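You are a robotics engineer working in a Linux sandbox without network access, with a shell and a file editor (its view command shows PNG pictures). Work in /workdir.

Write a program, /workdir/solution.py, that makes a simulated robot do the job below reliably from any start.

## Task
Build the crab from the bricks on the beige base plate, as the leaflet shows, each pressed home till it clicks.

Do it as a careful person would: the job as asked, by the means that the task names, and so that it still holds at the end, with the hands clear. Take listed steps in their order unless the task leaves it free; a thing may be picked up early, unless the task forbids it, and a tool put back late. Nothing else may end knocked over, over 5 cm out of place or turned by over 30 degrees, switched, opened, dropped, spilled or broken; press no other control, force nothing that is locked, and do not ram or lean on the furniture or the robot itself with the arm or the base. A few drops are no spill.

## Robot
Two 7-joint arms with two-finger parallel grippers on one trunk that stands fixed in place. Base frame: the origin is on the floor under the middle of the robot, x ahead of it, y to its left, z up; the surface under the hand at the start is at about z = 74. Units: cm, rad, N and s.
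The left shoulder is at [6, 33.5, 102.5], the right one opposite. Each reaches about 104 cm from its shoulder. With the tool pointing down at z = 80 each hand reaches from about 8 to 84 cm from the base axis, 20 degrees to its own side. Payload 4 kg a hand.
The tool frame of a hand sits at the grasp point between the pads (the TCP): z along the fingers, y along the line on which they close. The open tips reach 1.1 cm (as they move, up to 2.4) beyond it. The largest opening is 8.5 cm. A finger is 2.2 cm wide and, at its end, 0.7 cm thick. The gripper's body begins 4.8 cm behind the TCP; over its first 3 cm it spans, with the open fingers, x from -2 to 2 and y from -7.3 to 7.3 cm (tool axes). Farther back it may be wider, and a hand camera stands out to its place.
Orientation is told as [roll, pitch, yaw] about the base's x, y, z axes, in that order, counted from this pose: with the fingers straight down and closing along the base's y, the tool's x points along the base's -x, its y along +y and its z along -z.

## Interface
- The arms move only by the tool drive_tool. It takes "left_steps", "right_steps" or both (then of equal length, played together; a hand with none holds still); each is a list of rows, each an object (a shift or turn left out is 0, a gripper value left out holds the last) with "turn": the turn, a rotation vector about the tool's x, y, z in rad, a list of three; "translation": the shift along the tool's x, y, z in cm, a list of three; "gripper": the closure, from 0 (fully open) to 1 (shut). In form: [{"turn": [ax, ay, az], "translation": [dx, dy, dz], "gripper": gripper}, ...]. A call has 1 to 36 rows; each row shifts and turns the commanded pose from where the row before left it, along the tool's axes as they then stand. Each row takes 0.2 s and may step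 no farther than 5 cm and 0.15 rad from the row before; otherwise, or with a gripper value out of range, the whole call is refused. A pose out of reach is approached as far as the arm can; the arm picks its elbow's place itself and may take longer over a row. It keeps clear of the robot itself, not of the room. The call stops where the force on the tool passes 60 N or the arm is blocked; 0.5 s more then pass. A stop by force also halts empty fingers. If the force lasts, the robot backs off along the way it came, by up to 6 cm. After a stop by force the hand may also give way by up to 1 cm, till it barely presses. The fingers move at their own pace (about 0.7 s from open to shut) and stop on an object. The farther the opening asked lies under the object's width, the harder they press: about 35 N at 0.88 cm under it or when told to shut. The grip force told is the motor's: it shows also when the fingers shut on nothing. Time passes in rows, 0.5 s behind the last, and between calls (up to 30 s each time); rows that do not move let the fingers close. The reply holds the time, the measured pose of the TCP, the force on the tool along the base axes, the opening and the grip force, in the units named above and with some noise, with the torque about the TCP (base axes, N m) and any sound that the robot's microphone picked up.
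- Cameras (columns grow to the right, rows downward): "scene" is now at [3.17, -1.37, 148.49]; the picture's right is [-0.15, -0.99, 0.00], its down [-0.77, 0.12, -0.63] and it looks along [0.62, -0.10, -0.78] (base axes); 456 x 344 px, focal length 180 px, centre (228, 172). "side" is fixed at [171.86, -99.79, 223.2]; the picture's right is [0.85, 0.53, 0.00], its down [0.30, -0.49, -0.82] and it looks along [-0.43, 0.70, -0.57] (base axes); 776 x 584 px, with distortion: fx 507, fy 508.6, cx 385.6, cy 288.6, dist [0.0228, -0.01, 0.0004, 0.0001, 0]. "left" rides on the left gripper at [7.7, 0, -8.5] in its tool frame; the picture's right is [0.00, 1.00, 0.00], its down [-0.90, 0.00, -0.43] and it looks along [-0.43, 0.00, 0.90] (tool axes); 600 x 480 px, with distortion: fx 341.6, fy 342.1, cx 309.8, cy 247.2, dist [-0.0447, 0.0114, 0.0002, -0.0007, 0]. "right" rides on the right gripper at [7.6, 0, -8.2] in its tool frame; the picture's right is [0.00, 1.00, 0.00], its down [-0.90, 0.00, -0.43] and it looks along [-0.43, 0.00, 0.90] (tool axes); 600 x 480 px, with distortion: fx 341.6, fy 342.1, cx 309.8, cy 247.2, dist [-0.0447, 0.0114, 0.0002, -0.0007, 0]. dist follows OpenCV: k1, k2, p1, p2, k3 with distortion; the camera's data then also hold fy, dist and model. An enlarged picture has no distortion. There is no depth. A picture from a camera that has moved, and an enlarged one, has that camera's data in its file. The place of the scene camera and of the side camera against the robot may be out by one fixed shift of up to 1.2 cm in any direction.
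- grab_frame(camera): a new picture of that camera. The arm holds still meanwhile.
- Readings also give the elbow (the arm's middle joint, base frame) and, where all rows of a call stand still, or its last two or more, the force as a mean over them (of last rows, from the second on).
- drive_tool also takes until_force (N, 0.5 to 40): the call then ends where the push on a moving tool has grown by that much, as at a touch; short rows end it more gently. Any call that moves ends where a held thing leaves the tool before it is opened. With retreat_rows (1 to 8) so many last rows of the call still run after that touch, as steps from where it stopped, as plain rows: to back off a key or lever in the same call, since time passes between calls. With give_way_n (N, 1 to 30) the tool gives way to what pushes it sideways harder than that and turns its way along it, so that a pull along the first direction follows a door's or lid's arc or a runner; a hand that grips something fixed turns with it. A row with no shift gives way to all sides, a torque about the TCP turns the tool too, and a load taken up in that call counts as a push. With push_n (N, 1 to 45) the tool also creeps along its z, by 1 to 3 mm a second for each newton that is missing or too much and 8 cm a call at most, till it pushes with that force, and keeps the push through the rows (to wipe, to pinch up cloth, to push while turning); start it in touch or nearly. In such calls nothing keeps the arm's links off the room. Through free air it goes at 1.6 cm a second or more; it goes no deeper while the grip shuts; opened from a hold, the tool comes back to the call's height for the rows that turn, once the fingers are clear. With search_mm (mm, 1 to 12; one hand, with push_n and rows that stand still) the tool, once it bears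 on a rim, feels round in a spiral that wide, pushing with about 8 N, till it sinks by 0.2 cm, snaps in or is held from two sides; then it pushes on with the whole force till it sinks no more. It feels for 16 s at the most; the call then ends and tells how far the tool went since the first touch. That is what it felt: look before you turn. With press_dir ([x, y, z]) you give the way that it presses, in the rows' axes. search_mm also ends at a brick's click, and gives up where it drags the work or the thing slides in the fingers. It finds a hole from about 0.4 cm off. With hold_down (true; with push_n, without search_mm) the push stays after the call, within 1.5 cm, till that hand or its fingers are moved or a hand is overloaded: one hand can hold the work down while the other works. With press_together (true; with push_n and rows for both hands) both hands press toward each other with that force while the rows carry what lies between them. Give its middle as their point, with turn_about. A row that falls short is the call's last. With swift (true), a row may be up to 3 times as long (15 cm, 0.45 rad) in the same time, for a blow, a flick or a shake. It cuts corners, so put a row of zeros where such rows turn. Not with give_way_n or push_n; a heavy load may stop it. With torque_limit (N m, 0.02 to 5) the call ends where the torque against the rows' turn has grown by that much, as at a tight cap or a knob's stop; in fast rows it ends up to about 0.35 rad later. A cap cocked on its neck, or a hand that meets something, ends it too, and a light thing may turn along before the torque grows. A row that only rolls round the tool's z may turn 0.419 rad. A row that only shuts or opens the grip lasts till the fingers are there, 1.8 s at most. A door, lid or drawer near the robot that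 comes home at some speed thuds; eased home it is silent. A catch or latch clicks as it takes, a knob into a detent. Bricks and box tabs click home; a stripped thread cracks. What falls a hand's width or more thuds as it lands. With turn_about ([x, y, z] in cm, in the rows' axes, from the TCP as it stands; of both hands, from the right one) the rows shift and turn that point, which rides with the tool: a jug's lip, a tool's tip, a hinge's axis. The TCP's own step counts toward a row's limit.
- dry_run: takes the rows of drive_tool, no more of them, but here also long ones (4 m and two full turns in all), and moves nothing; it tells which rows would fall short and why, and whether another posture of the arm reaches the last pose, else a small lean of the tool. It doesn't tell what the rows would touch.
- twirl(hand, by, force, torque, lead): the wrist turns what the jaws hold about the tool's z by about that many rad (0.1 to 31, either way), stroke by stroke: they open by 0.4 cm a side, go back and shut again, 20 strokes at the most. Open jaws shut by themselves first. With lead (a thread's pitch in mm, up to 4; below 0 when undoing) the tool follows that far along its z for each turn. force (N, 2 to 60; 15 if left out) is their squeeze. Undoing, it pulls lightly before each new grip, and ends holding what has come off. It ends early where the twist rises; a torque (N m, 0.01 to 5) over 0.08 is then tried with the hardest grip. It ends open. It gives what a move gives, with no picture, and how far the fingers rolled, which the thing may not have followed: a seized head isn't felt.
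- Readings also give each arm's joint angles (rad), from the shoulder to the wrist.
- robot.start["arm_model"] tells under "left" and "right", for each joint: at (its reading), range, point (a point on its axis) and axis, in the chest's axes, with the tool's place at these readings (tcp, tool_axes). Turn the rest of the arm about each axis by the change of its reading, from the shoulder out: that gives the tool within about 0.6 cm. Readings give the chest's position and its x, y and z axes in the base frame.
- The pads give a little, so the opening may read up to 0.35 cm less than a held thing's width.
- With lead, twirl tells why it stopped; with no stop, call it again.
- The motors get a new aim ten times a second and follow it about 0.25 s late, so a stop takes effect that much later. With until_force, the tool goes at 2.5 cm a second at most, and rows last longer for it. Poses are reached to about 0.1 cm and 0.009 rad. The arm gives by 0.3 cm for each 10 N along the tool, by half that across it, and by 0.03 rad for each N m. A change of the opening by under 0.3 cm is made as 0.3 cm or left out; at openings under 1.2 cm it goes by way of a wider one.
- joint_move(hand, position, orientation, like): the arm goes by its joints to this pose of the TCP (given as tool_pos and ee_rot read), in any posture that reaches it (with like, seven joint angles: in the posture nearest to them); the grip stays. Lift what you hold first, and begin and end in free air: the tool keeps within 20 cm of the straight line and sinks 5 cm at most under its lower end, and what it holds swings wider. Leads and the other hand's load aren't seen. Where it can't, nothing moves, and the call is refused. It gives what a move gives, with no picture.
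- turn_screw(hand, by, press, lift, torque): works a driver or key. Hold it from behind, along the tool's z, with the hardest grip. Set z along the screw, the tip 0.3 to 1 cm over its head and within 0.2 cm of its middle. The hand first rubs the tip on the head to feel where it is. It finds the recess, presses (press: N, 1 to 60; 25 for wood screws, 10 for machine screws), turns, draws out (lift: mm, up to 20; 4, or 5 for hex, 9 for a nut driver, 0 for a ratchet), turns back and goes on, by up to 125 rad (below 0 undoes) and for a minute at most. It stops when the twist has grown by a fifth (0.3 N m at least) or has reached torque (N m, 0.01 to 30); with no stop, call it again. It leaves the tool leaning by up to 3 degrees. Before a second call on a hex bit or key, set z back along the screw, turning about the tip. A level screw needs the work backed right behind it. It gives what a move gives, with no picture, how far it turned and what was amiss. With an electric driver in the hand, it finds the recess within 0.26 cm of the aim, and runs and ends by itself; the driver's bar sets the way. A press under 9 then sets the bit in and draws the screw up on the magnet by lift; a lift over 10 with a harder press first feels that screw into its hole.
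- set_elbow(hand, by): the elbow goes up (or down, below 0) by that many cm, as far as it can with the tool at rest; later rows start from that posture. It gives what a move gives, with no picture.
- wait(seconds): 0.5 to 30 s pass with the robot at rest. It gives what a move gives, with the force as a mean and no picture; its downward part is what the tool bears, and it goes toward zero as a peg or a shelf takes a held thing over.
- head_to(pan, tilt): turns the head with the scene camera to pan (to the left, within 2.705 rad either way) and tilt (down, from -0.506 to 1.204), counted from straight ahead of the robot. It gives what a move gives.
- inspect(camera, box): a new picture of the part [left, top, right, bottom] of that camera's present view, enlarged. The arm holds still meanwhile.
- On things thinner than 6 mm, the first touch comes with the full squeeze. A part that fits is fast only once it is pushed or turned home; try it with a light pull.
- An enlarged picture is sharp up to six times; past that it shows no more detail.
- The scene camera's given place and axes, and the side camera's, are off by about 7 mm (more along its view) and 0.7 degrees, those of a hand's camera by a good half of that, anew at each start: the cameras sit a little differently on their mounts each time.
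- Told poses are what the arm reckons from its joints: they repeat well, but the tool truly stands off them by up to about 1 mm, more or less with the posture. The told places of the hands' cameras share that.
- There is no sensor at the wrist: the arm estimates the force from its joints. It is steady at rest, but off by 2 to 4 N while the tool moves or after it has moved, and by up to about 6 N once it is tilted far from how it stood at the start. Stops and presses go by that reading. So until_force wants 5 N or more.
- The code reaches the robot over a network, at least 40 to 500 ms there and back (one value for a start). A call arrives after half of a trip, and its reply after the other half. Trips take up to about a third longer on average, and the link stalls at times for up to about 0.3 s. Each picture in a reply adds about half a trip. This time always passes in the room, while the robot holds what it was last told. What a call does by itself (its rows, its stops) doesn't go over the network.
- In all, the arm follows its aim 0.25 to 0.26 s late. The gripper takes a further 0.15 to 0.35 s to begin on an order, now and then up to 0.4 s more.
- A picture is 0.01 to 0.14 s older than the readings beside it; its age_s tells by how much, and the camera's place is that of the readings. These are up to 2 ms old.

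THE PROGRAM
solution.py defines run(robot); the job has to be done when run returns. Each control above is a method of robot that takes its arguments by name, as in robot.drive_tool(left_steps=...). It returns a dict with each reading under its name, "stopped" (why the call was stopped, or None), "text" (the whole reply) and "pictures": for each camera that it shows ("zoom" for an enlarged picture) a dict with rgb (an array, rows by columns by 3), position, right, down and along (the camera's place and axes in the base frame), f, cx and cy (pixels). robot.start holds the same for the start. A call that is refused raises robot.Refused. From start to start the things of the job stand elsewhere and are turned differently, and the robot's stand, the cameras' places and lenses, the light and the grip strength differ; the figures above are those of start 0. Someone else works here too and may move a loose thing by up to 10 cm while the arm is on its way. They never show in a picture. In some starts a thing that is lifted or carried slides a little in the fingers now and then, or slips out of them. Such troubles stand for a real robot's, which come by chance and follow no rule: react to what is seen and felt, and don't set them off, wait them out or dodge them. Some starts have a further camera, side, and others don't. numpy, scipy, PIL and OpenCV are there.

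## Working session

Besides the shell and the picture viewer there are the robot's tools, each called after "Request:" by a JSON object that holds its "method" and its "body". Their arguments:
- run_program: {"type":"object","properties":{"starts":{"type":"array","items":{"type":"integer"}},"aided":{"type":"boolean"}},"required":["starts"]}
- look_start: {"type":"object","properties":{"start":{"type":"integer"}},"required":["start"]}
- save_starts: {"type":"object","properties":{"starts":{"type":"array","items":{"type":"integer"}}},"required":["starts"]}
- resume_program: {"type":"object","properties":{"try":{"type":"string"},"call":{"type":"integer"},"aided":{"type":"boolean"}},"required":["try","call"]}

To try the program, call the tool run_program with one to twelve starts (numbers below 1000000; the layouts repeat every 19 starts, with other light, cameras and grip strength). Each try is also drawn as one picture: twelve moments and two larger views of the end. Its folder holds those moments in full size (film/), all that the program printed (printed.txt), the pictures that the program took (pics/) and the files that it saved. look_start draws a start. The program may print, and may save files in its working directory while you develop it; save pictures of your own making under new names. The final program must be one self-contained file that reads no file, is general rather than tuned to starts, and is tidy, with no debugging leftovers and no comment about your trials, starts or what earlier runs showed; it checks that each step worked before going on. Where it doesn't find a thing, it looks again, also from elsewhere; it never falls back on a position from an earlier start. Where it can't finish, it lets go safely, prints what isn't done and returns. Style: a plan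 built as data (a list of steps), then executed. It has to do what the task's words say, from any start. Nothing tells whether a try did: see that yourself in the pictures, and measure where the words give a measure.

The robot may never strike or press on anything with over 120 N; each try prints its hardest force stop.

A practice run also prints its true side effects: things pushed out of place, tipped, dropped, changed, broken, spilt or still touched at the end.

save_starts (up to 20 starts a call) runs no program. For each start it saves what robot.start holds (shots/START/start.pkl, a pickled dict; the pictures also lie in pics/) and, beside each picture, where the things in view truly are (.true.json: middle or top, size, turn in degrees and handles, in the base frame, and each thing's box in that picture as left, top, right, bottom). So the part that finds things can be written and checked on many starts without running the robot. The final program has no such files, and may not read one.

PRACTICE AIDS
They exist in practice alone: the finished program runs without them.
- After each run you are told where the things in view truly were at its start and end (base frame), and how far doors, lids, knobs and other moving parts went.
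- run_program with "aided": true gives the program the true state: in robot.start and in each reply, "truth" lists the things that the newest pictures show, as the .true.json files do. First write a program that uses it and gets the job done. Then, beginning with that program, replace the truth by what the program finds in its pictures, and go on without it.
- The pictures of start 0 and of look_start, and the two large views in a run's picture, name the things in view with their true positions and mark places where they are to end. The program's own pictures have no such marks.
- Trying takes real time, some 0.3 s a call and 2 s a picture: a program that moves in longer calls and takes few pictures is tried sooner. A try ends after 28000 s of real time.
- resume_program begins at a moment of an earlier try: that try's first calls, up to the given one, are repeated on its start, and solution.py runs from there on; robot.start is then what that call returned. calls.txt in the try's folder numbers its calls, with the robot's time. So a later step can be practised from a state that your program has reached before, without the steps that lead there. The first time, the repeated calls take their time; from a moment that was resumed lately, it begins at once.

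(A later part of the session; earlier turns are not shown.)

Request:
{"method": "run_program", "body": {"starts": [16,17,18,57,60,64]}}

```text
start 16: the program ran to its end; ended at 929 s after 346 calls; force stops 0; side effects: toy crab on the floor; picture: runs/028_start16/film.png
truly, at the start (base frame, cm): beige base plate middle [70.8, -9.9, 74.5], turned -67.0 degrees; white two-by-four brick middle [71.6, 28.7, 75.2], turned 87.0 degrees; white two-by-four brick middle [71.1, 10.0, 75.2], turned -97.0 degrees; red two-by-three sloped brick middle [53.7, -44.5, 75.2], turned -67.0 degrees; red two-by-three sloped brick middle [78.5, 19.8, 75.2], turned -61.0 degrees; red two-by-three sloped brick middle [78.1, -33.1, 75.2], turned 122.0 degrees; red two-by-three sloped brick middle [61.2, -45.8, 75.2], turned -65.0 degrees; orange two-by-four brick middle [77.3, 9.2, 75.2], turned -69.0 degrees; orange two-by-four brick middle [54.1, 0.0, 75.2], turned 99.0 degrees; orange two-by-two sloped brick middle [58.9, -31.6, 75.2], turned 105.0 degrees; orange two-by-two sloped brick middle [71.0, 18.6, 75.2], turned -80.0 degrees; red two-by-six brick middle [72.3, -33.9, 75.2], turned -89.0 degrees; red two-by-six brick middle [64.4, -29.3, 75.2], turned -92.0 degrees; red two-by-six brick middle [65.4, 16.5, 75.2], turned -86.0 degrees; red two-by-four brick middle [87.4, 24.8, 75.2], turned 122.0 degrees; red two-by-four sloped brick middle [65.5, 26.4, 75.2], turned 5.0 degrees
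truly, at the end (base frame, cm): beige base plate middle [54.1, -35.1, 76.2], turned 149.0 degrees; white two-by-four brick middle [50.8, -40.4, 78.3], turned -31.0 degrees; white two-by-four brick middle [51.9, -31.1, 77.3], turned 162.0 degrees; red two-by-three sloped brick middle [53.7, -44.5, 75.2], turned -67.0 degrees; red two-by-three sloped brick middle [78.5, 19.8, 75.2], turned -61.0 degrees; red two-by-three sloped brick middle [78.1, -33.1, 75.2], turned 122.0 degrees; red two-by-three sloped brick middle [62.0, -50.9, 75.2], turned -60.0 degrees; orange two-by-four brick middle [77.3, 9.2, 75.2], turned -69.0 degrees; orange two-by-four brick middle [54.1, 0.0, 75.2], turned 99.0 degrees; orange two-by-two sloped brick middle [52.8, -39.4, 75.2], turned 81.0 degrees; orange two-by-two sloped brick middle [71.0, 18.6, 75.2], turned -80.0 degrees; red two-by-six brick middle [72.3, -33.9, 75.2], turned -89.0 degrees; red two-by-six brick middle [58.8, -44.3, 75.2], turned -52.0 degrees; red two-by-six brick middle [65.4, 16.5, 75.2], turned -86.0 degrees; red two-by-four brick middle [87.4, 24.8, 75.2], turned 122.0 degrees; red two-by-four sloped brick middle [65.5, 26.4, 75.2], turned 5.0 degrees
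trying again, as the white 2x4 brick slipped out of the fingers
trying again, as the base plate is not where it was seen
trying again, as the base plate is not to be seen
trying again, as the base plate is not to be seen
trying again, as the white 2x4 brick slipped out of the fingers
trying again, as one white 2x4 brick is missing
trying again, as one white 2x4 brick is missing
trying again, as one white 2x4 brick is missing
trying again, as one white 2x4 brick is missing
trying again, as one white 2x4 brick is missing
trying again, as one white 2x4 brick is missing
trying again, as one white 2x4 brick is missing
trying again, as one white 2x4 brick is missing
giving up, as the same step failed 12 times
not done: the white 2x4 brick of step 2
not done: the red 2x3 sloped brick of step 3
not done: the red 2x3 sloped brick of step 3
not done: the red 2x3 sloped brick of step 4
not done: the red 2x3 sloped brick of step 4
not done: the orange 2x4 brick of step 5
not done: the orange 2x4 brick of step 5
not done: the orange 2x2 sloped brick of step 6
not done: the orange 2x2 sloped brick of step 6
not done: the red 2x6 brick of step 7
not done: the red 2x6 brick of step 8
not done: the red 2x6 brick of step 8
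not done: the red 2x4 brick of step 9
not done: the red 2x4 sloped brick of step 10
not done: the red 2x4 sloped brick of step 10
not done: the white 2x2 brick of step 11
not done: the white 2x2 brick of step 11
not done: the black round brick of step 12
not done: the black round brick of step 12

start 17: the program ran to its end; ended at 1030 s after 527 calls; force stops 0; side effects: none; picture: runs/028_start17/film.png
truly, at the start (base frame, cm): beige base plate middle [67.7, -14.6, 74.5], turned -84.0 degrees; white two-by-four brick middle [71.4, 27.5, 75.2], turned 91.0 degrees; white two-by-four brick middle [69.4, 2.1, 75.2], turned -80.0 degrees; red two-by-three sloped brick middle [55.5, -47.0, 75.2], turned -118.0 degrees; red two-by-three sloped brick middle [80.0, 18.1, 75.2], turned -78.0 degrees; red two-by-three sloped brick middle [78.0, -34.1, 75.2], turned 109.0 degrees; red two-by-three sloped brick middle [63.1, -48.1, 75.2], turned -78.0 degrees; orange two-by-four brick middle [77.2, 1.2, 75.2], turned -64.0 degrees; orange two-by-four brick middle [56.0, 0.6, 75.2], turned 88.0 degrees; orange two-by-two sloped brick middle [55.1, -29.6, 75.2], turned 88.0 degrees; orange two-by-two sloped brick middle [78.6, 9.2, 75.2], turned -74.0 degrees; red two-by-six brick middle [71.3, -31.6, 75.2], turned -88.0 degrees; red two-by-six brick middle [64.6, -33.2, 75.2], turned -88.0 degrees; red two-by-six brick middle [65.6, 16.0, 75.2], turned -101.0 degrees; red two-by-four brick middle [82.4, 28.3, 75.2], turned 124.0 degrees; red two-by-four sloped brick middle [63.3, 28.8, 75.2], turned -1.0 degrees
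truly, at the end (base frame, cm): beige base plate middle [59.8, -15.1, 74.5], turned -81.0 degrees; white two-by-four brick middle [66.1, -14.1, 75.8], turned -81.0 degrees; white two-by-four brick middle [59.8, -15.1, 75.8], turned -81.0 degrees; red two-by-three sloped brick middle [65.2, -8.6, 75.8], turned 99.0 degrees; red two-by-three sloped brick middle [60.7, -20.6, 75.8], turned -81.0 degrees; red two-by-three sloped brick middle [67.0, -19.6, 75.8], turned -81.0 degrees; red two-by-three sloped brick middle [58.9, -9.6, 75.8], turned 99.0 degrees; orange two-by-four brick middle [55.8, -20.6, 75.8], turned 9.0 degrees; orange two-by-four brick middle [54.3, -11.1, 75.8], turned 9.0 degrees; orange two-by-two sloped brick middle [52.7, -11.4, 77.7], turned -171.0 degrees; orange two-by-two sloped brick middle [54.2, -20.9, 77.7], turned -171.0 degrees; red two-by-six brick middle [62.4, -11.4, 77.7], turned 9.0 degrees; red two-by-six brick middle [62.9, -14.6, 77.7], turned 9.0 degrees; red two-by-six brick middle [63.5, -17.8, 77.7], turned 9.0 degrees; red two-by-four brick middle [64.5, -14.3, 79.7], turned -171.0 degrees; red two-by-four sloped brick middle [65.0, -17.5, 79.7], turned -81.0 degrees

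start 18: the program ran to its end; ended at 1052 s after 543 calls; force stops 0; side effects: none; picture: runs/028_start18/film.png
truly, at the start (base frame, cm): beige base plate middle [69.5, -14.0, 74.5], turned -125.0 degrees; white two-by-four brick middle [84.3, 19.2, 75.2], turned 79.0 degrees; white two-by-four brick middle [71.2, 11.3, 75.2], turned -61.0 degrees; red two-by-three sloped brick middle [67.7, -50.6, 75.2], turned -68.0 degrees; red two-by-three sloped brick middle [78.1, 20.1, 75.2], turned -114.0 degrees; red two-by-three sloped brick middle [80.9, -33.5, 75.2], turned 91.0 degrees; red two-by-three sloped brick middle [60.6, -44.9, 75.2], turned -88.0 degrees; orange two-by-four brick middle [79.4, 8.8, 75.2], turned -87.0 degrees; orange two-by-four brick middle [60.2, 10.6, 75.2], turned 78.0 degrees; orange two-by-two sloped brick middle [54.8, -30.2, 75.2], turned 97.0 degrees; orange two-by-two sloped brick middle [70.3, 18.7, 75.2], turned -83.0 degrees; red two-by-six brick middle [71.7, -33.2, 75.2], turned -88.0 degrees; red two-by-six brick middle [64.6, -34.0, 75.2], turned -101.0 degrees; red two-by-six brick middle [52.1, 12.7, 75.2], turned -93.0 degrees; red two-by-four brick middle [78.6, 28.8, 75.2], turned 96.0 degrees; red two-by-four sloped brick middle [71.7, 28.6, 75.2], turned 9.0 degrees
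truly, at the end (base frame, cm): beige base plate middle [59.8, -12.2, 74.5], turned -126.0 degrees; white two-by-four brick middle [59.8, -12.2, 75.8], turned 54.0 degrees; white two-by-four brick middle [65.0, -15.9, 75.8], turned -126.0 degrees; red two-by-three sloped brick middle [63.1, -7.6, 75.8], turned 54.0 degrees; red two-by-three sloped brick middle [61.8, -20.5, 75.8], turned -126.0 degrees; red two-by-three sloped brick middle [56.6, -16.7, 75.8], turned -126.0 degrees; red two-by-three sloped brick middle [68.3, -11.4, 75.8], turned 54.0 degrees; orange two-by-four brick middle [53.1, -13.3, 75.8], turned 144.0 degrees; orange two-by-four brick middle [58.7, -5.5, 75.8], turned 144.0 degrees; orange two-by-two sloped brick middle [57.4, -4.5, 77.7], turned 144.0 degrees; orange two-by-two sloped brick middle [51.8, -12.3, 77.7], turned 144.0 degrees; red two-by-six brick middle [60.6, -16.6, 77.7], turned -36.0 degrees; red two-by-six brick middle [64.3, -11.4, 77.7], turned -36.0 degrees; red two-by-six brick middle [62.4, -14.0, 77.7], turned -36.0 degrees; red two-by-four brick middle [63.7, -15.0, 79.7], turned 144.0 degrees; red two-by-four sloped brick middle [61.9, -17.6, 79.7], turned -126.0 degrees

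start 57: the program ran to its end; ended at 1132 s after 582 calls; force stops 0; side effects: none; picture: runs/028_start57/film.png
truly, at the start (base frame, cm): beige base plate middle [73.2, -11.6, 74.5], turned -109.0 degrees; white two-by-four brick middle [71.0, 26.3, 75.2], turned 82.0 degrees; white two-by-four brick middle [72.0, 11.1, 75.2], turned -96.0 degrees; red two-by-three sloped brick middle [71.3, -50.0, 75.2], turned -76.0 degrees; red two-by-three sloped brick middle [79.3, 17.2, 75.2], turned -66.0 degrees; red two-by-three sloped brick middle [75.0, -30.1, 75.2], turned 60.0 degrees; red two-by-three sloped brick middle [60.7, -46.5, 75.2], turned -77.0 degrees; orange two-by-four brick middle [78.0, 8.6, 75.2], turned -74.0 degrees; orange two-by-four brick middle [55.0, 8.3, 75.2], turned 96.0 degrees; orange two-by-two sloped brick middle [54.8, -30.0, 75.2], turned 73.0 degrees; orange two-by-two sloped brick middle [71.1, 19.5, 75.2], turned -89.0 degrees; red two-by-six brick middle [83.6, -29.7, 75.2], turned -86.0 degrees; red two-by-six brick middle [66.8, -33.1, 75.2], turned -84.0 degrees; red two-by-six brick middle [65.4, 15.8, 75.2], turned -85.0 degrees; red two-by-four brick middle [87.2, 26.6, 75.2], turned 66.0 degrees; red two-by-four sloped brick middle [64.6, 28.3, 75.2], turned -10.0 degrees
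truly, at the end (base frame, cm): beige base plate middle [62.0, -13.5, 74.5], turned -117.0 degrees; white two-by-four brick middle [67.7, -16.3, 75.8], turned 63.0 degrees; white two-by-four brick middle [62.0, -13.5, 75.8], turned -117.0 degrees; red two-by-three sloped brick middle [65.2, -21.3, 75.8], turned -117.0 degrees; red two-by-three sloped brick middle [59.5, -18.5, 75.8], turned -117.0 degrees; red two-by-three sloped brick middle [70.3, -11.4, 75.8], turned 63.0 degrees; red two-by-three sloped brick middle [64.5, -8.5, 75.8], turned 63.0 degrees; orange two-by-four brick middle [55.6, -15.6, 75.8], turned -27.0 degrees; orange two-by-four brick middle [59.9, -7.0, 75.8], turned 153.0 degrees; orange two-by-two sloped brick middle [58.5, -6.3, 77.7], turned 153.0 degrees; orange two-by-two sloped brick middle [54.1, -14.8, 77.7], turned 153.0 degrees; red two-by-six brick middle [63.4, -17.8, 77.7], turned -27.0 degrees; red two-by-six brick middle [64.9, -14.9, 77.7], turned -27.0 degrees; red two-by-six brick middle [66.3, -12.0, 77.7], turned -27.0 degrees; red two-by-four brick middle [66.3, -15.6, 79.7], turned 153.0 degrees; red two-by-four sloped brick middle [64.8, -18.5, 79.7], turned -117.0 degrees
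trying again, as the fingers missed the red 2x3 sloped brick
trying again, as the red 2x3 sloped brick is not where it was seen
trying again, as the red 2x3 sloped brick slipped out of the fingers

start 60: the program ran to its end; ended at 85 s after 43 calls; force stops 0; side effects: none; picture: runs/028_start60/film.png
truly, at the start (base frame, cm): beige base plate middle [71.3, -13.4, 74.5], turned -112.0 degrees; white two-by-four brick middle [71.1, 28.9, 75.2], turned 81.0 degrees; white two-by-four brick middle [71.8, 8.1, 75.2], turned -80.0 degrees; red two-by-three sloped brick middle [66.5, -51.6, 75.2], turned -74.0 degrees; red two-by-three sloped brick middle [87.8, 14.3, 75.2], turned -89.0 degrees; red two-by-three sloped brick middle [81.4, -34.0, 75.2], turned 69.0 degrees; red two-by-three sloped brick middle [60.3, -46.2, 75.2], turned -105.0 degrees; orange two-by-four brick middle [81.0, 4.1, 75.2], turned -70.0 degrees; orange two-by-four brick middle [55.8, 4.0, 75.2], turned 76.0 degrees; orange two-by-two sloped brick middle [53.6, -30.8, 75.2], turned 98.0 degrees; orange two-by-two sloped brick middle [72.8, 21.0, 75.2], turned -106.0 degrees; red two-by-six brick middle [71.5, -32.3, 75.2], turned -87.0 degrees; red two-by-six brick middle [65.8, -31.6, 75.2], turned -89.0 degrees; red two-by-six brick middle [64.7, 9.6, 75.2], turned -94.0 degrees; red two-by-four brick middle [89.0, 25.3, 75.2], turned 128.0 degrees; red two-by-four sloped brick middle [62.9, 29.7, 75.2], turned -2.0 degrees
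truly, at the end (base frame, cm): beige base plate middle [71.3, -13.4, 74.5], turned -112.0 degrees; white two-by-four brick middle [71.1, 28.9, 75.2], turned 81.0 degrees; white two-by-four brick middle [71.8, 8.1, 75.2], turned -80.0 degrees; red two-by-three sloped brick middle [66.5, -51.6, 75.2], turned -74.0 degrees; red two-by-three sloped brick middle [87.8, 14.3, 75.2], turned -89.0 degrees; red two-by-three sloped brick middle [81.4, -34.0, 75.2], turned 69.0 degrees; red two-by-three sloped brick middle [60.3, -46.2, 75.2], turned -105.0 degrees; orange two-by-four brick middle [81.0, 4.1, 75.2], turned -70.0 degrees; orange two-by-four brick middle [55.8, 4.0, 75.2], turned 76.0 degrees; orange two-by-two sloped brick middle [53.6, -30.8, 75.2], turned 98.0 degrees; orange two-by-two sloped brick middle [72.8, 21.0, 75.2], turned -106.0 degrees; red two-by-six brick middle [71.5, -32.3, 75.2], turned -87.0 degrees; red two-by-six brick middle [65.8, -31.6, 75.2], turned -89.0 degrees; red two-by-six brick middle [64.7, 9.6, 75.2], turned -94.0 degrees; red two-by-four brick middle [89.0, 25.3, 75.2], turned 128.0 degrees; red two-by-four sloped brick middle [62.9, 29.7, 75.2], turned -2.0 degrees
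trying again, as the right hand did not get where it was sent
trying again, as the right hand did not get where it was sent
trying again, as the right hand did not get where it was sent
trying again, as the right hand did not get where it was sent
trying again, as the right hand did not get where it was sent
trying again, as the right hand did not get where it was sent
trying again, as the right hand did not get where it was sent
trying again, as the right hand did not get where it was sent
trying again, as the right hand did not get where it was sent
trying again, as the right hand did not get where it was sent
trying again, as the right hand did not get where it was sent
trying again, as the right hand did not get where it was sent
giving up, as the same step failed 12 times
trying again, as the right hand did not get where it was sent
trying again, as the right hand did not get where it was sent
trying again, as the right hand did not get where it was sent
trying again, as the right hand did not get where it was sent
trying again, as the right hand did not get where it was sent
trying again, as the right hand did not get where it was sent
trying again, as the right hand did not get where it was sent
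trying again, as the right hand did not get where it was sent
trying again, as the right hand did not get where it was sent
trying again, as the right hand did not get where it was sent
trying again, as the right hand did not get where it was sent
trying again, as the right hand did not get where it was sent
giving up, as the same step failed 12 times
not done: the white 2x4 brick of step 2
not done: the white 2x4 brick of step 2
not done: the red 2x3 sloped brick of step 3
not done: the red 2x3 sloped brick of step 3
not done: the red 2x3 sloped brick of step 4
not done: the red 2x3 sloped brick of step 4
not done: the orange 2x4 brick of step 5
not done: the orange 2x4 brick of step 5
not done: the orange 2x2 sloped brick of step 6
not done: the orange 2x2 sloped brick of step 6
not done: the red 2x6 brick of step 7
not done: the red 2x6 brick of step 8
not done: the red 2x6 brick of step 8
not done: the red 2x4 brick of step 9
not done: the red 2x4 sloped brick of step 10
not done: the red 2x4 sloped brick of step 10
not done: the white 2x2 brick of step 11
not done: the white 2x2 brick of step 11
not done: the black round brick of step 12
not done: the black round brick of step 12

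start 64: the program ran to its end; ended at 1912 s after 785 calls; force stops 0; side effects: none; picture: runs/028_start64/film.png
truly, at the start (base frame, cm): beige base plate middle [73.1, -12.8, 74.5], turned -80.0 degrees; white two-by-four brick middle [72.4, 27.1, 75.2], turned 79.0 degrees; white two-by-four brick middle [72.1, 8.2, 75.2], turned -93.0 degrees; red two-by-three sloped brick middle [66.0, -51.0, 75.2], turned -72.0 degrees; red two-by-three sloped brick middle [78.0, 15.3, 75.2], turned -63.0 degrees; red two-by-three sloped brick middle [82.4, -30.8, 75.2], turned 101.0 degrees; red two-by-three sloped brick middle [60.2, -42.3, 75.2], turned -117.0 degrees; orange two-by-four brick middle [81.0, 4.6, 75.2], turned -92.0 degrees; orange two-by-four brick middle [53.3, 4.8, 75.2], turned 60.0 degrees; orange two-by-two sloped brick middle [57.9, -33.7, 75.2], turned 71.0 degrees; orange two-by-two sloped brick middle [65.3, 22.6, 75.2], turned -128.0 degrees; red two-by-six brick middle [71.8, -32.9, 75.2], turned -80.0 degrees; red two-by-six brick middle [65.5, -30.7, 75.2], turned -94.0 degrees; red two-by-six brick middle [65.7, 8.5, 75.2], turned -76.0 degrees; red two-by-four brick middle [85.6, 19.1, 75.2], turned 103.0 degrees; red two-by-four sloped brick middle [65.8, 30.1, 75.2], turned 8.0 degrees
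truly, at the end (base frame, cm): beige base plate middle [61.0, -13.7, 74.5], turned -79.0 degrees; white two-by-four brick middle [67.3, -12.5, 75.8], turned 101.0 degrees; white two-by-four brick middle [61.0, -13.7, 75.8], turned -79.0 degrees; red two-by-three sloped brick middle [59.9, -8.2, 75.8], turned 101.0 degrees; red two-by-three sloped brick middle [68.3, -18.0, 75.8], turned -79.0 degrees; red two-by-three sloped brick middle [62.0, -19.2, 75.8], turned -79.0 degrees; red two-by-three sloped brick middle [66.2, -7.0, 75.8], turned 101.0 degrees; orange two-by-four brick middle [57.2, -19.4, 75.8], turned -169.0 degrees; orange two-by-four brick middle [55.4, -9.9, 75.8], turned 11.0 degrees; orange two-by-two sloped brick middle [55.6, -19.7, 77.7], turned -169.0 degrees; orange two-by-two sloped brick middle [53.8, -10.2, 77.7], turned -169.0 degrees; red two-by-six brick middle [63.5, -10.0, 77.7], turned 11.0 degrees; red two-by-six brick middle [64.1, -13.1, 77.7], turned 11.0 degrees; red two-by-six brick middle [64.7, -16.3, 77.7], turned -169.0 degrees; red two-by-four brick middle [65.7, -12.8, 79.6], turned -169.0 degrees; red two-by-four sloped brick middle [66.3, -16.0, 79.7], turned -79.0 degrees
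trying again, as the right camera showed too little to steer by
trying again, as the right camera showed too little to steer by
trying again, as the right camera showed too little to steer by
trying again, as the right camera showed too little to steer by
trying again, as the right camera showed too little to steer by
trying again, as the right camera showed too little to steer by
trying again, as the right camera showed too little to steer by
trying again, as the base plate is not where it was seen
trying again, as the base plate is not to be seen
```

```bash
cd /workdir; dev/S 0 26 runs/028_start60 | cut -c1-200; grep -m3 -n "stop" runs/028_start60/log.txt | cut -c1-300
```

```text
> survey [[56,20,24,.00]] #2 2s
.3 3 l 6 [49.93 36.06 93.98] [.002 -.003 .403] F [-.5 -.5 -.7] w 8.52 .1
.4 4 r 5 [55.98 -19.94 98.01] [-.002 .0 -.131] F [-.5 1.4 1.1] w 8.52 .0
 saw #5 5 of 4 plate (71.58 -13.87 72.99 y-111.5 t.3)
.6 10 r 5 [49.99 -35.97 93.99] [.007 .002 -.456] F [-1.2 .9 -.1] w 8.52 .1
.7 12 l 5 [55.96 20.01 97.99] [.0 .0 .14] F [-1.2 -.5 .0] w 8.52 .0
 saw #8 11 of 14 plate (71.59 -13.35 74.26 y-111.5 t.1)
< survey [view#5,view#8]
> tune left #8 19s
.9 18 l 7 [59.02 24.0 79.53] [.0 .005 .22] F [-.8 -1.7 -1.3] w 1.03 .1
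.10 21 l 16 [58.99 24.06 76.43] [.0 .005 .22] F [-1.1 .0 -.1] w 1.03 .1 touch
.11 22 l 6 [67.95 24.49 90.13] [.003 -.004 .33] F [-.5 -1.7 -.4] w 8.52 .1
 saw #12 7 of 15
.13 29 l 17 [61.19 25.84 90.03] [-.002 -.002 2.432] F [.3 -1.1 -1.1] w 8.52 .0
 saw #14 5 of 15
.15 34 l 17 [63.45 19.34 90.08] [.007 .0 -1.752] F [-.6 -1.1 -.6] w 8.52 .0
 saw #16 5 of 15
 saw #12 7 of 15
 saw #14 5 of 15
 saw #16 5 of 15
 calibration [-.0774 -.2982 .0507 .0005 -.0015 -.0006] table 74.05510717510819
 saw #12 7 of 15
 saw #14 5 of 15
 saw #16 5 of 15
 calibration [-.0721 -.3018 .0583 .0005 -.0016 -.0007] table 74.05510717510819
> tune right #16 69s
.17 49 l 6 [49.96 35.83 94.04] [.003 .0 -1.455] F [-.1 .1 -1.3] w 8.52 .0
.18 51 r 8 [58.44 -14.83 79.58] [.002 -.002 -.054] F [.3 -.1 -.7] w .91 .1
.19 54 r 16 [58.48 -14.88 76.38] [.002 -.002 -.056] F [.6 -1.0 2.2] w .91 .0 touch
.20 57 r 6 [68.25 -15.65 87.99] [.002 .002 -.174] F [-.3 1.3 .4] w 8.47 .0 right hand out of reach approached as far as the arm can: row 5 (row 5: joint 7 at its end (1 i
!! trying again as the right hand did not get where it was sent
> survey [[54,34,32,.00],[56,20,24,.00],[72,28,24,.20],[70,8,24,.30]] #20 82s
.21 60 r 8 [52.34 -35.01 104.04] [.007 .003 -.396] F [.4 1.3 .9] w 8.47 .1
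!! trying again as the right hand did not get where it was sent
> survey [[54,34,32,.00],[56,20,24,.00],[72,28,24,.20],[70,8,24,.30]] #21 83s
.22 61 r 2 [52.28 -33.22 104.04] [.005 .004 -.361] F [.0 -.6 .6] w 8.47 .1
!! trying again as the right hand did not get where it was sent
> survey [[54,34,32,.00],[56,20,24,.00],[72,28,24,.20],[70,8,24,.30]] #22 84s
.23 62 r 2 [52.26 -32.16 104.05] [.005 .003 -.337] F [.9 .5 .2] w 8.47 .2
!! trying again as the right hand did not get where it was sent
> survey [[54,34,32,.00],[56,20,24,.00],[72,28,24,.20],[70,8,24,.30]] #23 85s
.24 63 r 2 [52.24 -32.08 104.04] [.005 .003 -.337] F [.8 -.1 .0] w 8.47 .1
!! trying again as the right hand did not get where it was sent
> survey [[54,34,32,.00],[56,20,24,.00],[72,28,24,.20],[70,8,24,.30]] #24 85s
.25 64 r 2 [52.34 -35.92 104.06] [.003 .003 -.414] F [-.1 1.1 .2] w 8.47 .1
!! trying again as the right hand did not get where it was sent
> survey [[54,34,32,.00],[56,20,24,.00],[72,28,24,.20],[70,8,24,.30]] #25 86s
.26 65 r 2 [52.39 -36.33 104.08] [.003 .004 -.422] F [.9 .3 .2] w 8.47 .0
!! trying again as the right hand did not get where it was sent
> survey [[54,34,32,.00],[56,20,24,.00],[72,28,24,.20],[70,8,24,.30]] #26 87s
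```

```bash
cd /workdir && dev/R runs/028_start16 runs/028_start17 runs/028_start18 runs/028_start57 runs/028_start64 | cut -c1-260
```

```text
runs/028_start16 t 929 grip 29.8 Fmax 23 ['end #346 1064s real, cpu 336']
  clicks 10 presses 00 rings 13
   0 left#59; #60 the white 2x4 slipped out of the fingers
   1 #113 the base plate is not where it was seen; thud#128; #135 the base plate is not to be seen; #157 the base plate is not to be seen; left#160; #161 the white 2x4 slipped out of the fingers; #183 one white 2x4 is missing; #206 one white 2x4 is missing; #2
runs/028_start17 t 1030 grip 44.0 Fmax 28 ['end #527 1187s real, cpu 128']
  clicks 11111111111111111111 presses 00000000000110000000 rings 11111111111111111110
runs/028_start18 t 1052 grip 34.9 Fmax 38 ['end #543 1234s real, cpu 132']
  clicks 11111111111111111111 presses 00000000000110000000 rings 11111111111111111111
   0 left#49
runs/028_start57 t 1132 grip 44.7 Fmax 28 ['end #582 1300s real, cpu 154']
  clicks 11111111111111111111 presses 00000000000110000000 rings 11111111111111111111
   3 #133 the fingers missed the red 2x3 sloped; #136 the red 2x3 sloped is not where it was seen; left#145; #146 the red 2x3 sloped slipped out of the fingers
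runs/028_start64 t 1911 grip 31.9 Fmax 29 ['end #785 1936s real, cpu 361']
  clicks 11111111111111111111 presses 00000000000110000000 rings 11111111111111111101
   -1 #24 the right camera showed too little to steer by; #50 the right camera showed too little to steer by; #76 the right camera showed too little to steer by; #102 the right camera showed too little to steer by; #128 the right camera showed too little to st
   0 #251 the base plate is not where it was seen; #273 the base plate is not to be seen
```

```bash
cd /workdir; ls; ls dev src runs | head -120; wc -l src/*
```

```text
dev
pics
runs
shots
solution.py
src
start0
dev:
L
Q
R
S
_drop.py
_hook.py
_resume.py
_stop.py
a.png
b.png
base.py
build.py
comp.py
comp2.py
data.py
det.py
draw.py
ed.py
layouts.py
leaflet.png
lib.py
lib_old.py
mosaic.png
old_job.py
resume.sh
sheet.py
shim.py
src_021
src_022
src_024
strays.pkl
t1.py
t10.py
t11.py
t12.py
t13.py
t14.py
t15.py
t16.py
t17.py
t18.py
t19.py
t2.py
t20.py
t21.py
t22.py
t23.py
t24.py
t25.py
t3.py
t4.py
t5.py
t6.py
t7.py
t8.py
t9.py
views.py
vis.py

runs:
002_start0
003_start0
004_start0
005_start6
006_start6
007_start6
008_start6
009_start6
010_start6
011_start6
012_start6
013_start6
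014_start6
015_start6
016_start6
017_start6
018_start6
019_start6
020_start1
020_start2
021_start0
021_start3
021_start4
021_start5
021_start6
021_start7
022_start0
022_start10
022_start8
022_start9
023_start11
023_start12
023_start13
023_start14
024_start11
024_start12
024_start14
024_start15
025_start12
026_start12
027_start12
028_start16
028_start17
028_start18
028_start57
028_start60
028_start64

src:
1_model.py
2_vision.py
3_hand.py
4_scene.py
5_grips.py
6_job.py
  204 src/1_model.py
  460 src/2_vision.py
  157 src/3_hand.py
  158 src/4_scene.py
  128 src/5_grips.py
  693 src/6_job.py
 1800 total
```

```bash
cd /workdir; cat src/1_model.py src/3_hand.py
```

```text
"""Builds the brick crab on the beige base plate, step by step as the leaflet shows.

The hand cameras find the bricks by colour and measure them by fitting their edges. The arm
nearer to the plate builds; the other one fetches the bricks that the first cannot reach.
Lengths are in cm, angles in rad, forces in N; a pose is a 4 x 4 matrix in the base frame.
"""
import contextlib
import itertools
from collections import namedtuple

import cv2
import numpy as np
from scipy.optimize import least_squares
from scipy.spatial import ConvexHull
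from scipy.spatial.transform import Rotation

# ------------------------------------------------------------------ geometry

UP = np.array([0.0, 0.0, 1.0])


def pose(position=(0, 0, 0), rotation=np.eye(3)):
    T = np.eye(4)
    T[:3, :3], T[:3, 3] = rotation, position
    return T


def turn(vector):
    return Rotation.from_rotvec(vector).as_matrix()


def turn_vector(rotation):
    return Rotation.from_matrix(rotation).as_rotvec()


def flat(x, y, z, yaw):
    return pose((x, y, z), turn((0, 0, yaw)))


def yaw_of(T):
    return np.arctan2(T[1, 0], T[0, 0])


def tilt_of(T):
    return np.arccos(np.clip(T[2, 2], -1, 1))


def wrap(angle, period=2 * np.pi):
    return (angle + period / 2) % period - period / 2


def apply(T, points):
    return np.asarray(points) @ T[:3, :3].T + T[:3, 3]


def shifted(T, vector):
    return pose(T[:3, 3] + vector, T[:3, :3])


def at_height(T, z):
    return shifted(T, (z - T[2, 3]) * UP)


def nudged(T, step):
    """T after a shift step[:3] and a turn step[3:] about its own origin, along the base axes."""
    return pose(T[:3, 3] + step[:3], turn(step[3:]) @ T[:3, :3])


def step_between(A, B):
    return np.r_[B[:3, 3] - A[:3, 3], turn_vector(B[:3, :3] @ A[:3, :3].T)]


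def apart(A, B):
    return np.linalg.norm(A[:2, 3] - B[:2, 3])


# ------------------------------------------------------------------ the bricks

PITCH, BRICK_H, PLATE_H, TOE_H, PLAY = 1.6, 1.92, 0.64, 0.64, 0.02
STUD_H, STUD_R, BORE_R, TUBE_R, WALL = 0.42, 0.465, 0.29, 0.66, 0.31
OTHER, TABLE, RED, ORANGE, BEIGE, WHITE, BLACK, UNSEEN = range(8)


class Shape:
    """A convex body with hollow studs on top and tubes below, its origin in the middle of its underside."""

    def __init__(self, corners, studs, tubes=()):
        self.corners = np.array(corners, float)
        self.size = self.corners.max(axis=0) + STUD_H * UP
        self.radius = np.linalg.norm(self.corners[:, :2], axis=1).max()
        self.studs = np.array([(x, y, self.size[2]) for x, y in studs])
        ring = np.array([(np.cos(a), np.sin(a), 0) for a in np.arange(16) * np.pi / 8])
        self.outer = np.vstack([self.corners] + [stud + STUD_R * ring[::2] for stud in self.studs])
        self.outer = self.outer[ConvexHull(self.outer).vertices]
        self.hull = hull = ConvexHull(self.corners)
        self.planes = np.unique(hull.equations.round(6), axis=0)
        # Samples along all edges: point, direction, and the normals of the two faces that meet.
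        samples = []
        for i, face in enumerate(hull.simplices):
            for k, j in enumerate(hull.neighbors[i]):
                normals = hull.equations[[i, j], :3]
                if i < j and normals[0] @ normals[1] < 0.9999:
                    a, b = self.corners[np.delete(face, k)]
                    length = np.linalg.norm(b - a)
                    count = max(1, int(length / 0.15))
                    samples += [(a + (b - a) * (n + 0.5) / count, (b - a) / length, *normals) for n in range(count)]
        self.body_samples = len(samples)
        samples += [(point - WALL * (a + b + UP), tangent, -UP, -(a + b + UP)) for point, tangent, a, b in samples[::2]
                    if point[2] < 0.01 and abs(point @ tangent) < self.size @ abs(tangent) - WALL]
        circles = [(stud, UP, STUD_R, BORE_R) for stud in self.studs]
        circles += [((x, y, 0), -UP, TUBE_R, STUD_R) for x, y in tubes]
        samples += [(centre + radius * out, np.cross(UP, out), face, side * out)
                    for centre, face, *radii in circles for radius, side in zip(radii, (1, -1)) for out in ring]
        self.points, self.tangents, self.face1, self.face2 = np.array(samples).transpose(1, 0, 2)

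    def skin(self, random, count):
        """Points strewn over the body's faces, with their normals and the area that each stands for."""
        triangles = self.corners[self.hull.simplices]
        areas = np.linalg.norm(np.cross(*(triangles[:, 1:] - triangles[:, :1]).transpose(1, 0, 2)), axis=1) / 2
        faces = np.searchsorted(np.cumsum(areas), (np.arange(count) + 0.5) / count * areas.sum())
        points = (random.dirichlet((1, 1, 1), count)[..., None] * triangles[faces]).sum(axis=1)
        return points, self.hull.equations[faces, :3], np.full(count, areas.sum() / count)


def block(nx, ny, height=BRICK_H, sloped=False):
    """A brick of nx by ny studs; a sloped one falls toward +x and keeps one row of studs."""
    hx, hy = nx * PITCH / 2 - PLAY, ny * PITCH / 2 - PLAY
    top = [(PITCH - nx * PITCH / 2, height), (hx, TOE_H)] if sloped else [(hx, height)]
    side = [(-hx, 0), (-hx, height), *top, (hx, 0)]
    studs = [((i - (nx - 1) / 2) * PITCH, (j - (ny - 1) / 2) * PITCH)
             for i in range(1 if sloped else nx) for j in range(ny)]
    tubes = [((i - nx / 2) * PITCH, (j - ny / 2) * PITCH)
             for i in range(1, nx) for j in range(1, ny) if height == BRICK_H]
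    return Shape([(x, y, z) for x, z in side for y in (-hy, hy)], studs, tubes)


def cylinder():
    """A round brick, less what its rounded rims take off its contour."""
    r, angles = PITCH / 2 - 2 * PLAY, np.arange(64) * np.pi / 32
    return Shape([(r * np.cos(a), r * np.sin(a), z) for a in angles for z in (2 * PLAY, BRICK_H)], [(0, 0)])


# period: the least turn about z after which the brick looks the same; hold: where along x it is gripped.
Kind = namedtuple('Kind', 'name colour shape period hold')
PLATE = Kind('beige base plate', BEIGE, block(12, 10, PLATE_H), np.pi, 0)
HAND_OVER = Kind('place for handing over', TABLE, block(6, 6), np.pi, 0)
WHITE_2X4 = Kind('white 2x4 brick', WHITE, block(4, 2), np.pi, 0)
WHITE_2X2 = Kind('white 2x2 brick', WHITE, block(2, 2), np.pi / 2, 0)
ORANGE_2X4 = Kind('orange 2x4 brick', ORANGE, block(4, 2), np.pi, 0)
ORANGE_SLOPE = Kind('orange 2x2 sloped brick', ORANGE, block(2, 2, sloped=True), 2 * np.pi, -0.3)
RED_2X4 = Kind('red 2x4 brick', RED, block(4, 2), np.pi, 0)
RED_2X6 = Kind('red 2x6 brick', RED, block(6, 2), np.pi, 0)
RED_LONG_SLOPE = Kind('red 2x3 sloped brick', RED, block(3, 2, sloped=True), 2 * np.pi, -0.6)
RED_WIDE_SLOPE = Kind('red 2x4 sloped brick', RED, block(2, 4, sloped=True), 2 * np.pi, -0.25)
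BLACK_ROUND = Kind('black round brick', BLACK, cylinder(), np.pi / 6, 0)
KINDS = [WHITE_2X4, WHITE_2X2, ORANGE_2X4, ORANGE_SLOPE, RED_2X4, RED_2X6, RED_LONG_SLOPE, RED_WIDE_SLOPE, BLACK_ROUND]

# ------------------------------------------------------------------ the plan

# Columns count from the left and rows from the front of the leaflet's view from above. facing is
# the way a brick's x points. A brick that goes right beside a neighbour is held by its studs.
Step = namedtuple('Step', 'number kind columns rows layer facing by_studs', defaults=[False])
RIGHT, BACK, LEFT, FRONT = 0, np.pi / 2, np.pi, -np.pi / 2
PLAN = [
    Step(2, WHITE_2X4, (4, 7), (8, 9), 0, RIGHT),
    Step(2, WHITE_2X4, (4, 7), (4, 5), 0, RIGHT),
    Step(3, RED_LONG_SLOPE, (1, 3), (8, 9), 0, LEFT),
    Step(3, RED_LONG_SLOPE, (1, 3), (4, 5), 0, LEFT),
    Step(4, RED_LONG_SLOPE, (8, 10), (8, 9), 0, RIGHT),
    Step(4, RED_LONG_SLOPE, (8, 10), (4, 5), 0, RIGHT),
    Step(5, ORANGE_2X4, (2, 3), (0, 3), 0, BACK),
    Step(5, ORANGE_2X4, (8, 9), (0, 3), 0, BACK),
    Step(6, ORANGE_SLOPE, (2, 3), (0, 1), 1, FRONT),
    Step(6, ORANGE_SLOPE, (8, 9), (0, 1), 1, FRONT),
    Step(7, RED_2X6, (5, 6), (4, 9), 1, BACK),
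    Step(8, RED_2X6, (3, 4), (4, 9), 1, BACK, by_studs=True),
    Step(8, RED_2X6, (7, 8), (4, 9), 1, BACK, by_studs=True),
    Step(9, RED_2X4, (5, 6), (6, 9), 2, BACK),
    Step(10, RED_WIDE_SLOPE, (3, 4), (6, 9), 2, LEFT),
    Step(10, RED_WIDE_SLOPE, (7, 8), (6, 9), 2, RIGHT),
    Step(11, WHITE_2X2, (3, 4), (4, 5), 2, BACK),
    Step(11, WHITE_2X2, (7, 8), (4, 5), 2, BACK),
    Step(12, BLACK_ROUND, (4, 4), (4, 4), 3, BACK),
    Step(12, BLACK_ROUND, (7, 7), (4, 4), 3, BACK),
]


def seat_of(step):
    """The pose of a step's brick on the plate."""
    return flat((np.mean(step.columns) - 5.5) * PITCH, (np.mean(step.rows) - 4.5) * PITCH,
                PLATE_H + step.layer * BRICK_H, step.facing)


def open_side(step, built):
    """The way (plate axes) that leads off the bricks which the step's brick will touch sideways."""
    way = np.zeros(3)
    for other in (s for s in built if s.layer == step.layer):
        spans = (step.columns, other.columns), (step.rows, other.rows)
        gaps = [max(a[0] - b[1], b[0] - a[1]) for a, b in spans]
        for axis in (0, 1):
            if gaps[axis] == 1 and gaps[1 - axis] < 1:
                way[axis] = np.sign(spans[axis][0][0] - spans[axis][1][0])
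    return way


# ------------------------------------------------------------------ the arms

FINGERS_DOWN = pose(rotation=np.diag([-1.0, 1.0, -1.0]))
MAX_WIDTH = 8.5
WRIST_LENGTH, ARM_LENGTH = 31.0, 72.6


def tip_length(width):
    """How far the fingertips reach beyond the TCP at this opening."""
    return np.sqrt(5.715 ** 2 - (width / 2 - 0.55) ** 2) - 3.34


def hand_hulls(width, margin=0.0):
    """Convex pieces (tool axes) that enclose the pads, the links and the palm."""
    tip, half = tip_length(width), width / 2
    pad = [(half - margin, tip + margin / 2), (half + 0.75 + margin, tip + margin / 2),
           (half + 1.5 + margin, tip - 1.2), (half + 2.0 + margin, tip - 3.9), (half - margin, tip - 3.9)]
    links = [(half + 0.3 - margin, tip - 3.7), (half + 2.3 + margin, tip - 3.7), (half + 4.2 + margin, tip - 4.0),
             (half / 2 + 5.3 + margin, -8), (1.2 - margin, -8), (min(half, 1.6) - margin, -5.2)]
    hulls = [[(x, side * y, z) for x in (-depth - margin / 2, depth + margin / 2) for y, z in outline]
             for side in (1, -1) for outline, depth in ((pad, 1.1), (links, 1.45))]
    return hulls + [[(x, y, z) for x in (-2, 2) for y in (-4, 4) for z in (-4.8, -8)]]


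def upright(x, y, z, yaw):
    """The pose of a tool that points straight down; at yaw 0 its camera is on the robot's side."""
    return flat(x, y, z, yaw) @ FINGERS_DOWN


class Hand:
    def __init__(self, robot, name):
        self.robot, self.name, self.side = robot, name, 1 if name == 'left' else -1
        self.readings = robot.start
        self.shoulder = np.add(robot.start['chest position'], robot.start['arm_model'][name]['point'][1])
        self.aim = self.tool
        self.correction, self.table = np.eye(4), TABLE_HEIGHT
        picture = robot.grab_frame(camera=name)['pictures'][name]
        axes = np.array([picture['right'], picture['down'], picture['along']]).T
        self.mount = np.linalg.inv(self.tool) @ pose(picture['position'], Rotation.from_matrix(axes).as_matrix())
        self.box = [0, 0, *picture['rgb'].shape[1::-1]]
        self.calibrated = self.parked = self.clicked = False
        self.idle_force = self.force

    @property
    def tool(self):
        rotation = Rotation.from_euler('xyz', self.readings[self.name + '_ee_rot']).as_matrix()
        return pose(self.readings[self.name + '_tool_pos'], rotation) @ FINGERS_DOWN

    @property
    def width(self):
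        return self.readings[self.name + '_width']

    @property
    def force(self):
        return np.array(self.readings[self.name + '_wrist_force'])

    def outward(self, position):
        way = np.r_[position[:2] - self.shoulder[:2], 0]
        return way / np.linalg.norm(way)

    def bearing(self, position):
        way = self.outward(position)
        return np.arctan2(way[1], way[0])

    def winding(self, T):
        """How far the wrist is turned away from its stop at the tool pose T."""
        return (self.side * (yaw_of(T @ FINGERS_DOWN) - self.bearing(T[:3, 3])) + 0.35) % (2 * np.pi) - 0.35

    def slack(self, T):
        """By how much the arm could stretch farther at the tool pose T."""
        return ARM_LENGTH - np.linalg.norm(T[:3, 3] - WRIST_LENGTH * T[:3, 2] - self.shoulder)

    def reaches(self, T):
        """Whether the arm takes the tool pose T within its length and the ranges of its wrist."""
        out = self.outward(T[:3, 3])
        leans_out, leans_across = T[:3, 2] @ out, self.side * T[:3, 2] @ np.cross(out, UP)
        return self.slack(T) > 0 and 0.1 < self.winding(T) < 5.6 and -0.35 < leans_out < 0.7 and leans_across > -0.62

    def stands_at(self, T):
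        return np.linalg.norm(step_between(self.tool, T) * (1, 1, 1, 10, 10, 10)) < 2

    def facing_out(self, x, y, z, lean=0.0, winding=0.4):
        """An easy tool pose with the camera toward the shoulder and the fingers leant outward."""
        T = upright(x, y, z, self.bearing(np.array([x, y])) + self.side * winding)
        return nudged(T, np.r_[0, 0, 0, lean * np.cross(self.outward(T[:3, 3]), UP)])

    def drive(self, rows, **options):
        """Runs rows; True unless the call was stopped."""
        self.parked = False
        for first in range(0, len(rows), 36):
            self.readings = self.robot.drive_tool(**{self.name + '_steps': rows[first:first + 36]}, **options)
            self.clicked |= 'click' in str(self.readings.get('heard', ''))
            if self.readings['stopped']:
                self.aim = self.tool
                return False
        return True

    def line(self, A, B, pace):
        """Tool poses from A to B; the wrist turns the way that does not pass its stop."""
        yaws = [self.bearing(T[:3, 3]) + self.side * self.winding(T) for T in (A, B)]
        leans = [turn_vector(T[:3, :3] @ upright(0, 0, 0, yaw)[:3, :3].T) for T, yaw in zip((A, B), yaws)]
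        count = int(max(np.linalg.norm(B[:3, 3] - A[:3, 3]) / pace,
                        (abs(yaws[1] - yaws[0]) + np.linalg.norm(leans[1] - leans[0])) / 0.14)) + 1
        return [nudged(upright(*state[:4]), np.r_[0, 0, 0, state[4:]]) for state in
                np.linspace(np.r_[A[:3, 3], yaws[0], leans[0]], np.r_[B[:3, 3], yaws[1], leans[1]], count + 1)[1:]]

    def move(self, *stages, width=None, pace=4.0, rest=0, **options):
        """Goes through the stages: tool poses, or openings to wait for. width is taken on the way."""
        rows = []
        for stage in stages:
            if np.isscalar(stage):
                rows.append({'gripper': closure(stage)})
                continue
            for T in self.line(self.aim, stage, pace):
                step = np.linalg.inv(self.aim) @ T
                rows.append({'translation': step[:3, 3].tolist(), 'turn': turn_vector(step[:3, :3]).tolist()})
                self.aim = T
        if width is not None:
            rows[0]['gripper'] = closure(width)
        return self.drive(rows + [{}] * rest, **options)

    def aim_for(self, goal):
        """The aim that brings the tool to a goal nearby, allowing for how far it now stands off its aim."""
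        step = step_between(self.tool, goal)
        return nudged(self.aim, np.r_[step[:3], step[3:] * (np.linalg.norm(step[3:]) > 0.006)])

    def feel(self, goal, beyond, force=5.0):
        """Comes straight down on the goal and at most this far beyond it; True if it met something."""
        aim, self.idle_force = self.aim_for(goal), self.force
        over, end = at_height(aim, self.aim[2, 3] - 0.1), shifted(aim, -beyond * UP)
        return not self.move(over, end, pace=0.35, until_force=force)

    def loaded(self, aim, depth, sag=0.39):
        """The aim lowered against a support, and drawn back by as much as the arm then sags and leans outward."""
        out = self.outward(aim[:3, 3])
        return nudged(aim, -depth * np.r_[UP + sag * out, 0.012 * np.cross(out, UP)])

    def push(self, limit, travel=1.0):
        """Pushes down till a brick clicks or the force or the travel is reached; then eases off."""
        stand = self.tool
        for _ in range(9):
            force, drift = self.force - self.idle_force, step_between(stand, self.tool)
            if self.clicked or force[2] > limit - 3 or -drift[2] > travel:
                break
            steer = np.r_[0.01 * force[:2] - 0.4 * drift[:2], 0, -0.5 * drift[3:5], 0]
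            self.move(self.loaded(nudged(self.aim, steer), min((limit - force[2]) / 14, 0.7)), pace=0.4, rest=2)
        self.move(at_height(stand, self.tool[2, 3] + 0.05), pace=1.5)

    def look(self):
        picture = self.robot.inspect(camera=self.name, box=self.box)['pictures']['zoom']
        return View(picture, self.mount, self.correction, hand_hulls(self.width, 0.12 if self.calibrated else 0.6))


def closure(width):
    return float(np.clip(1 - width / MAX_WIDTH, 0, 1))
```

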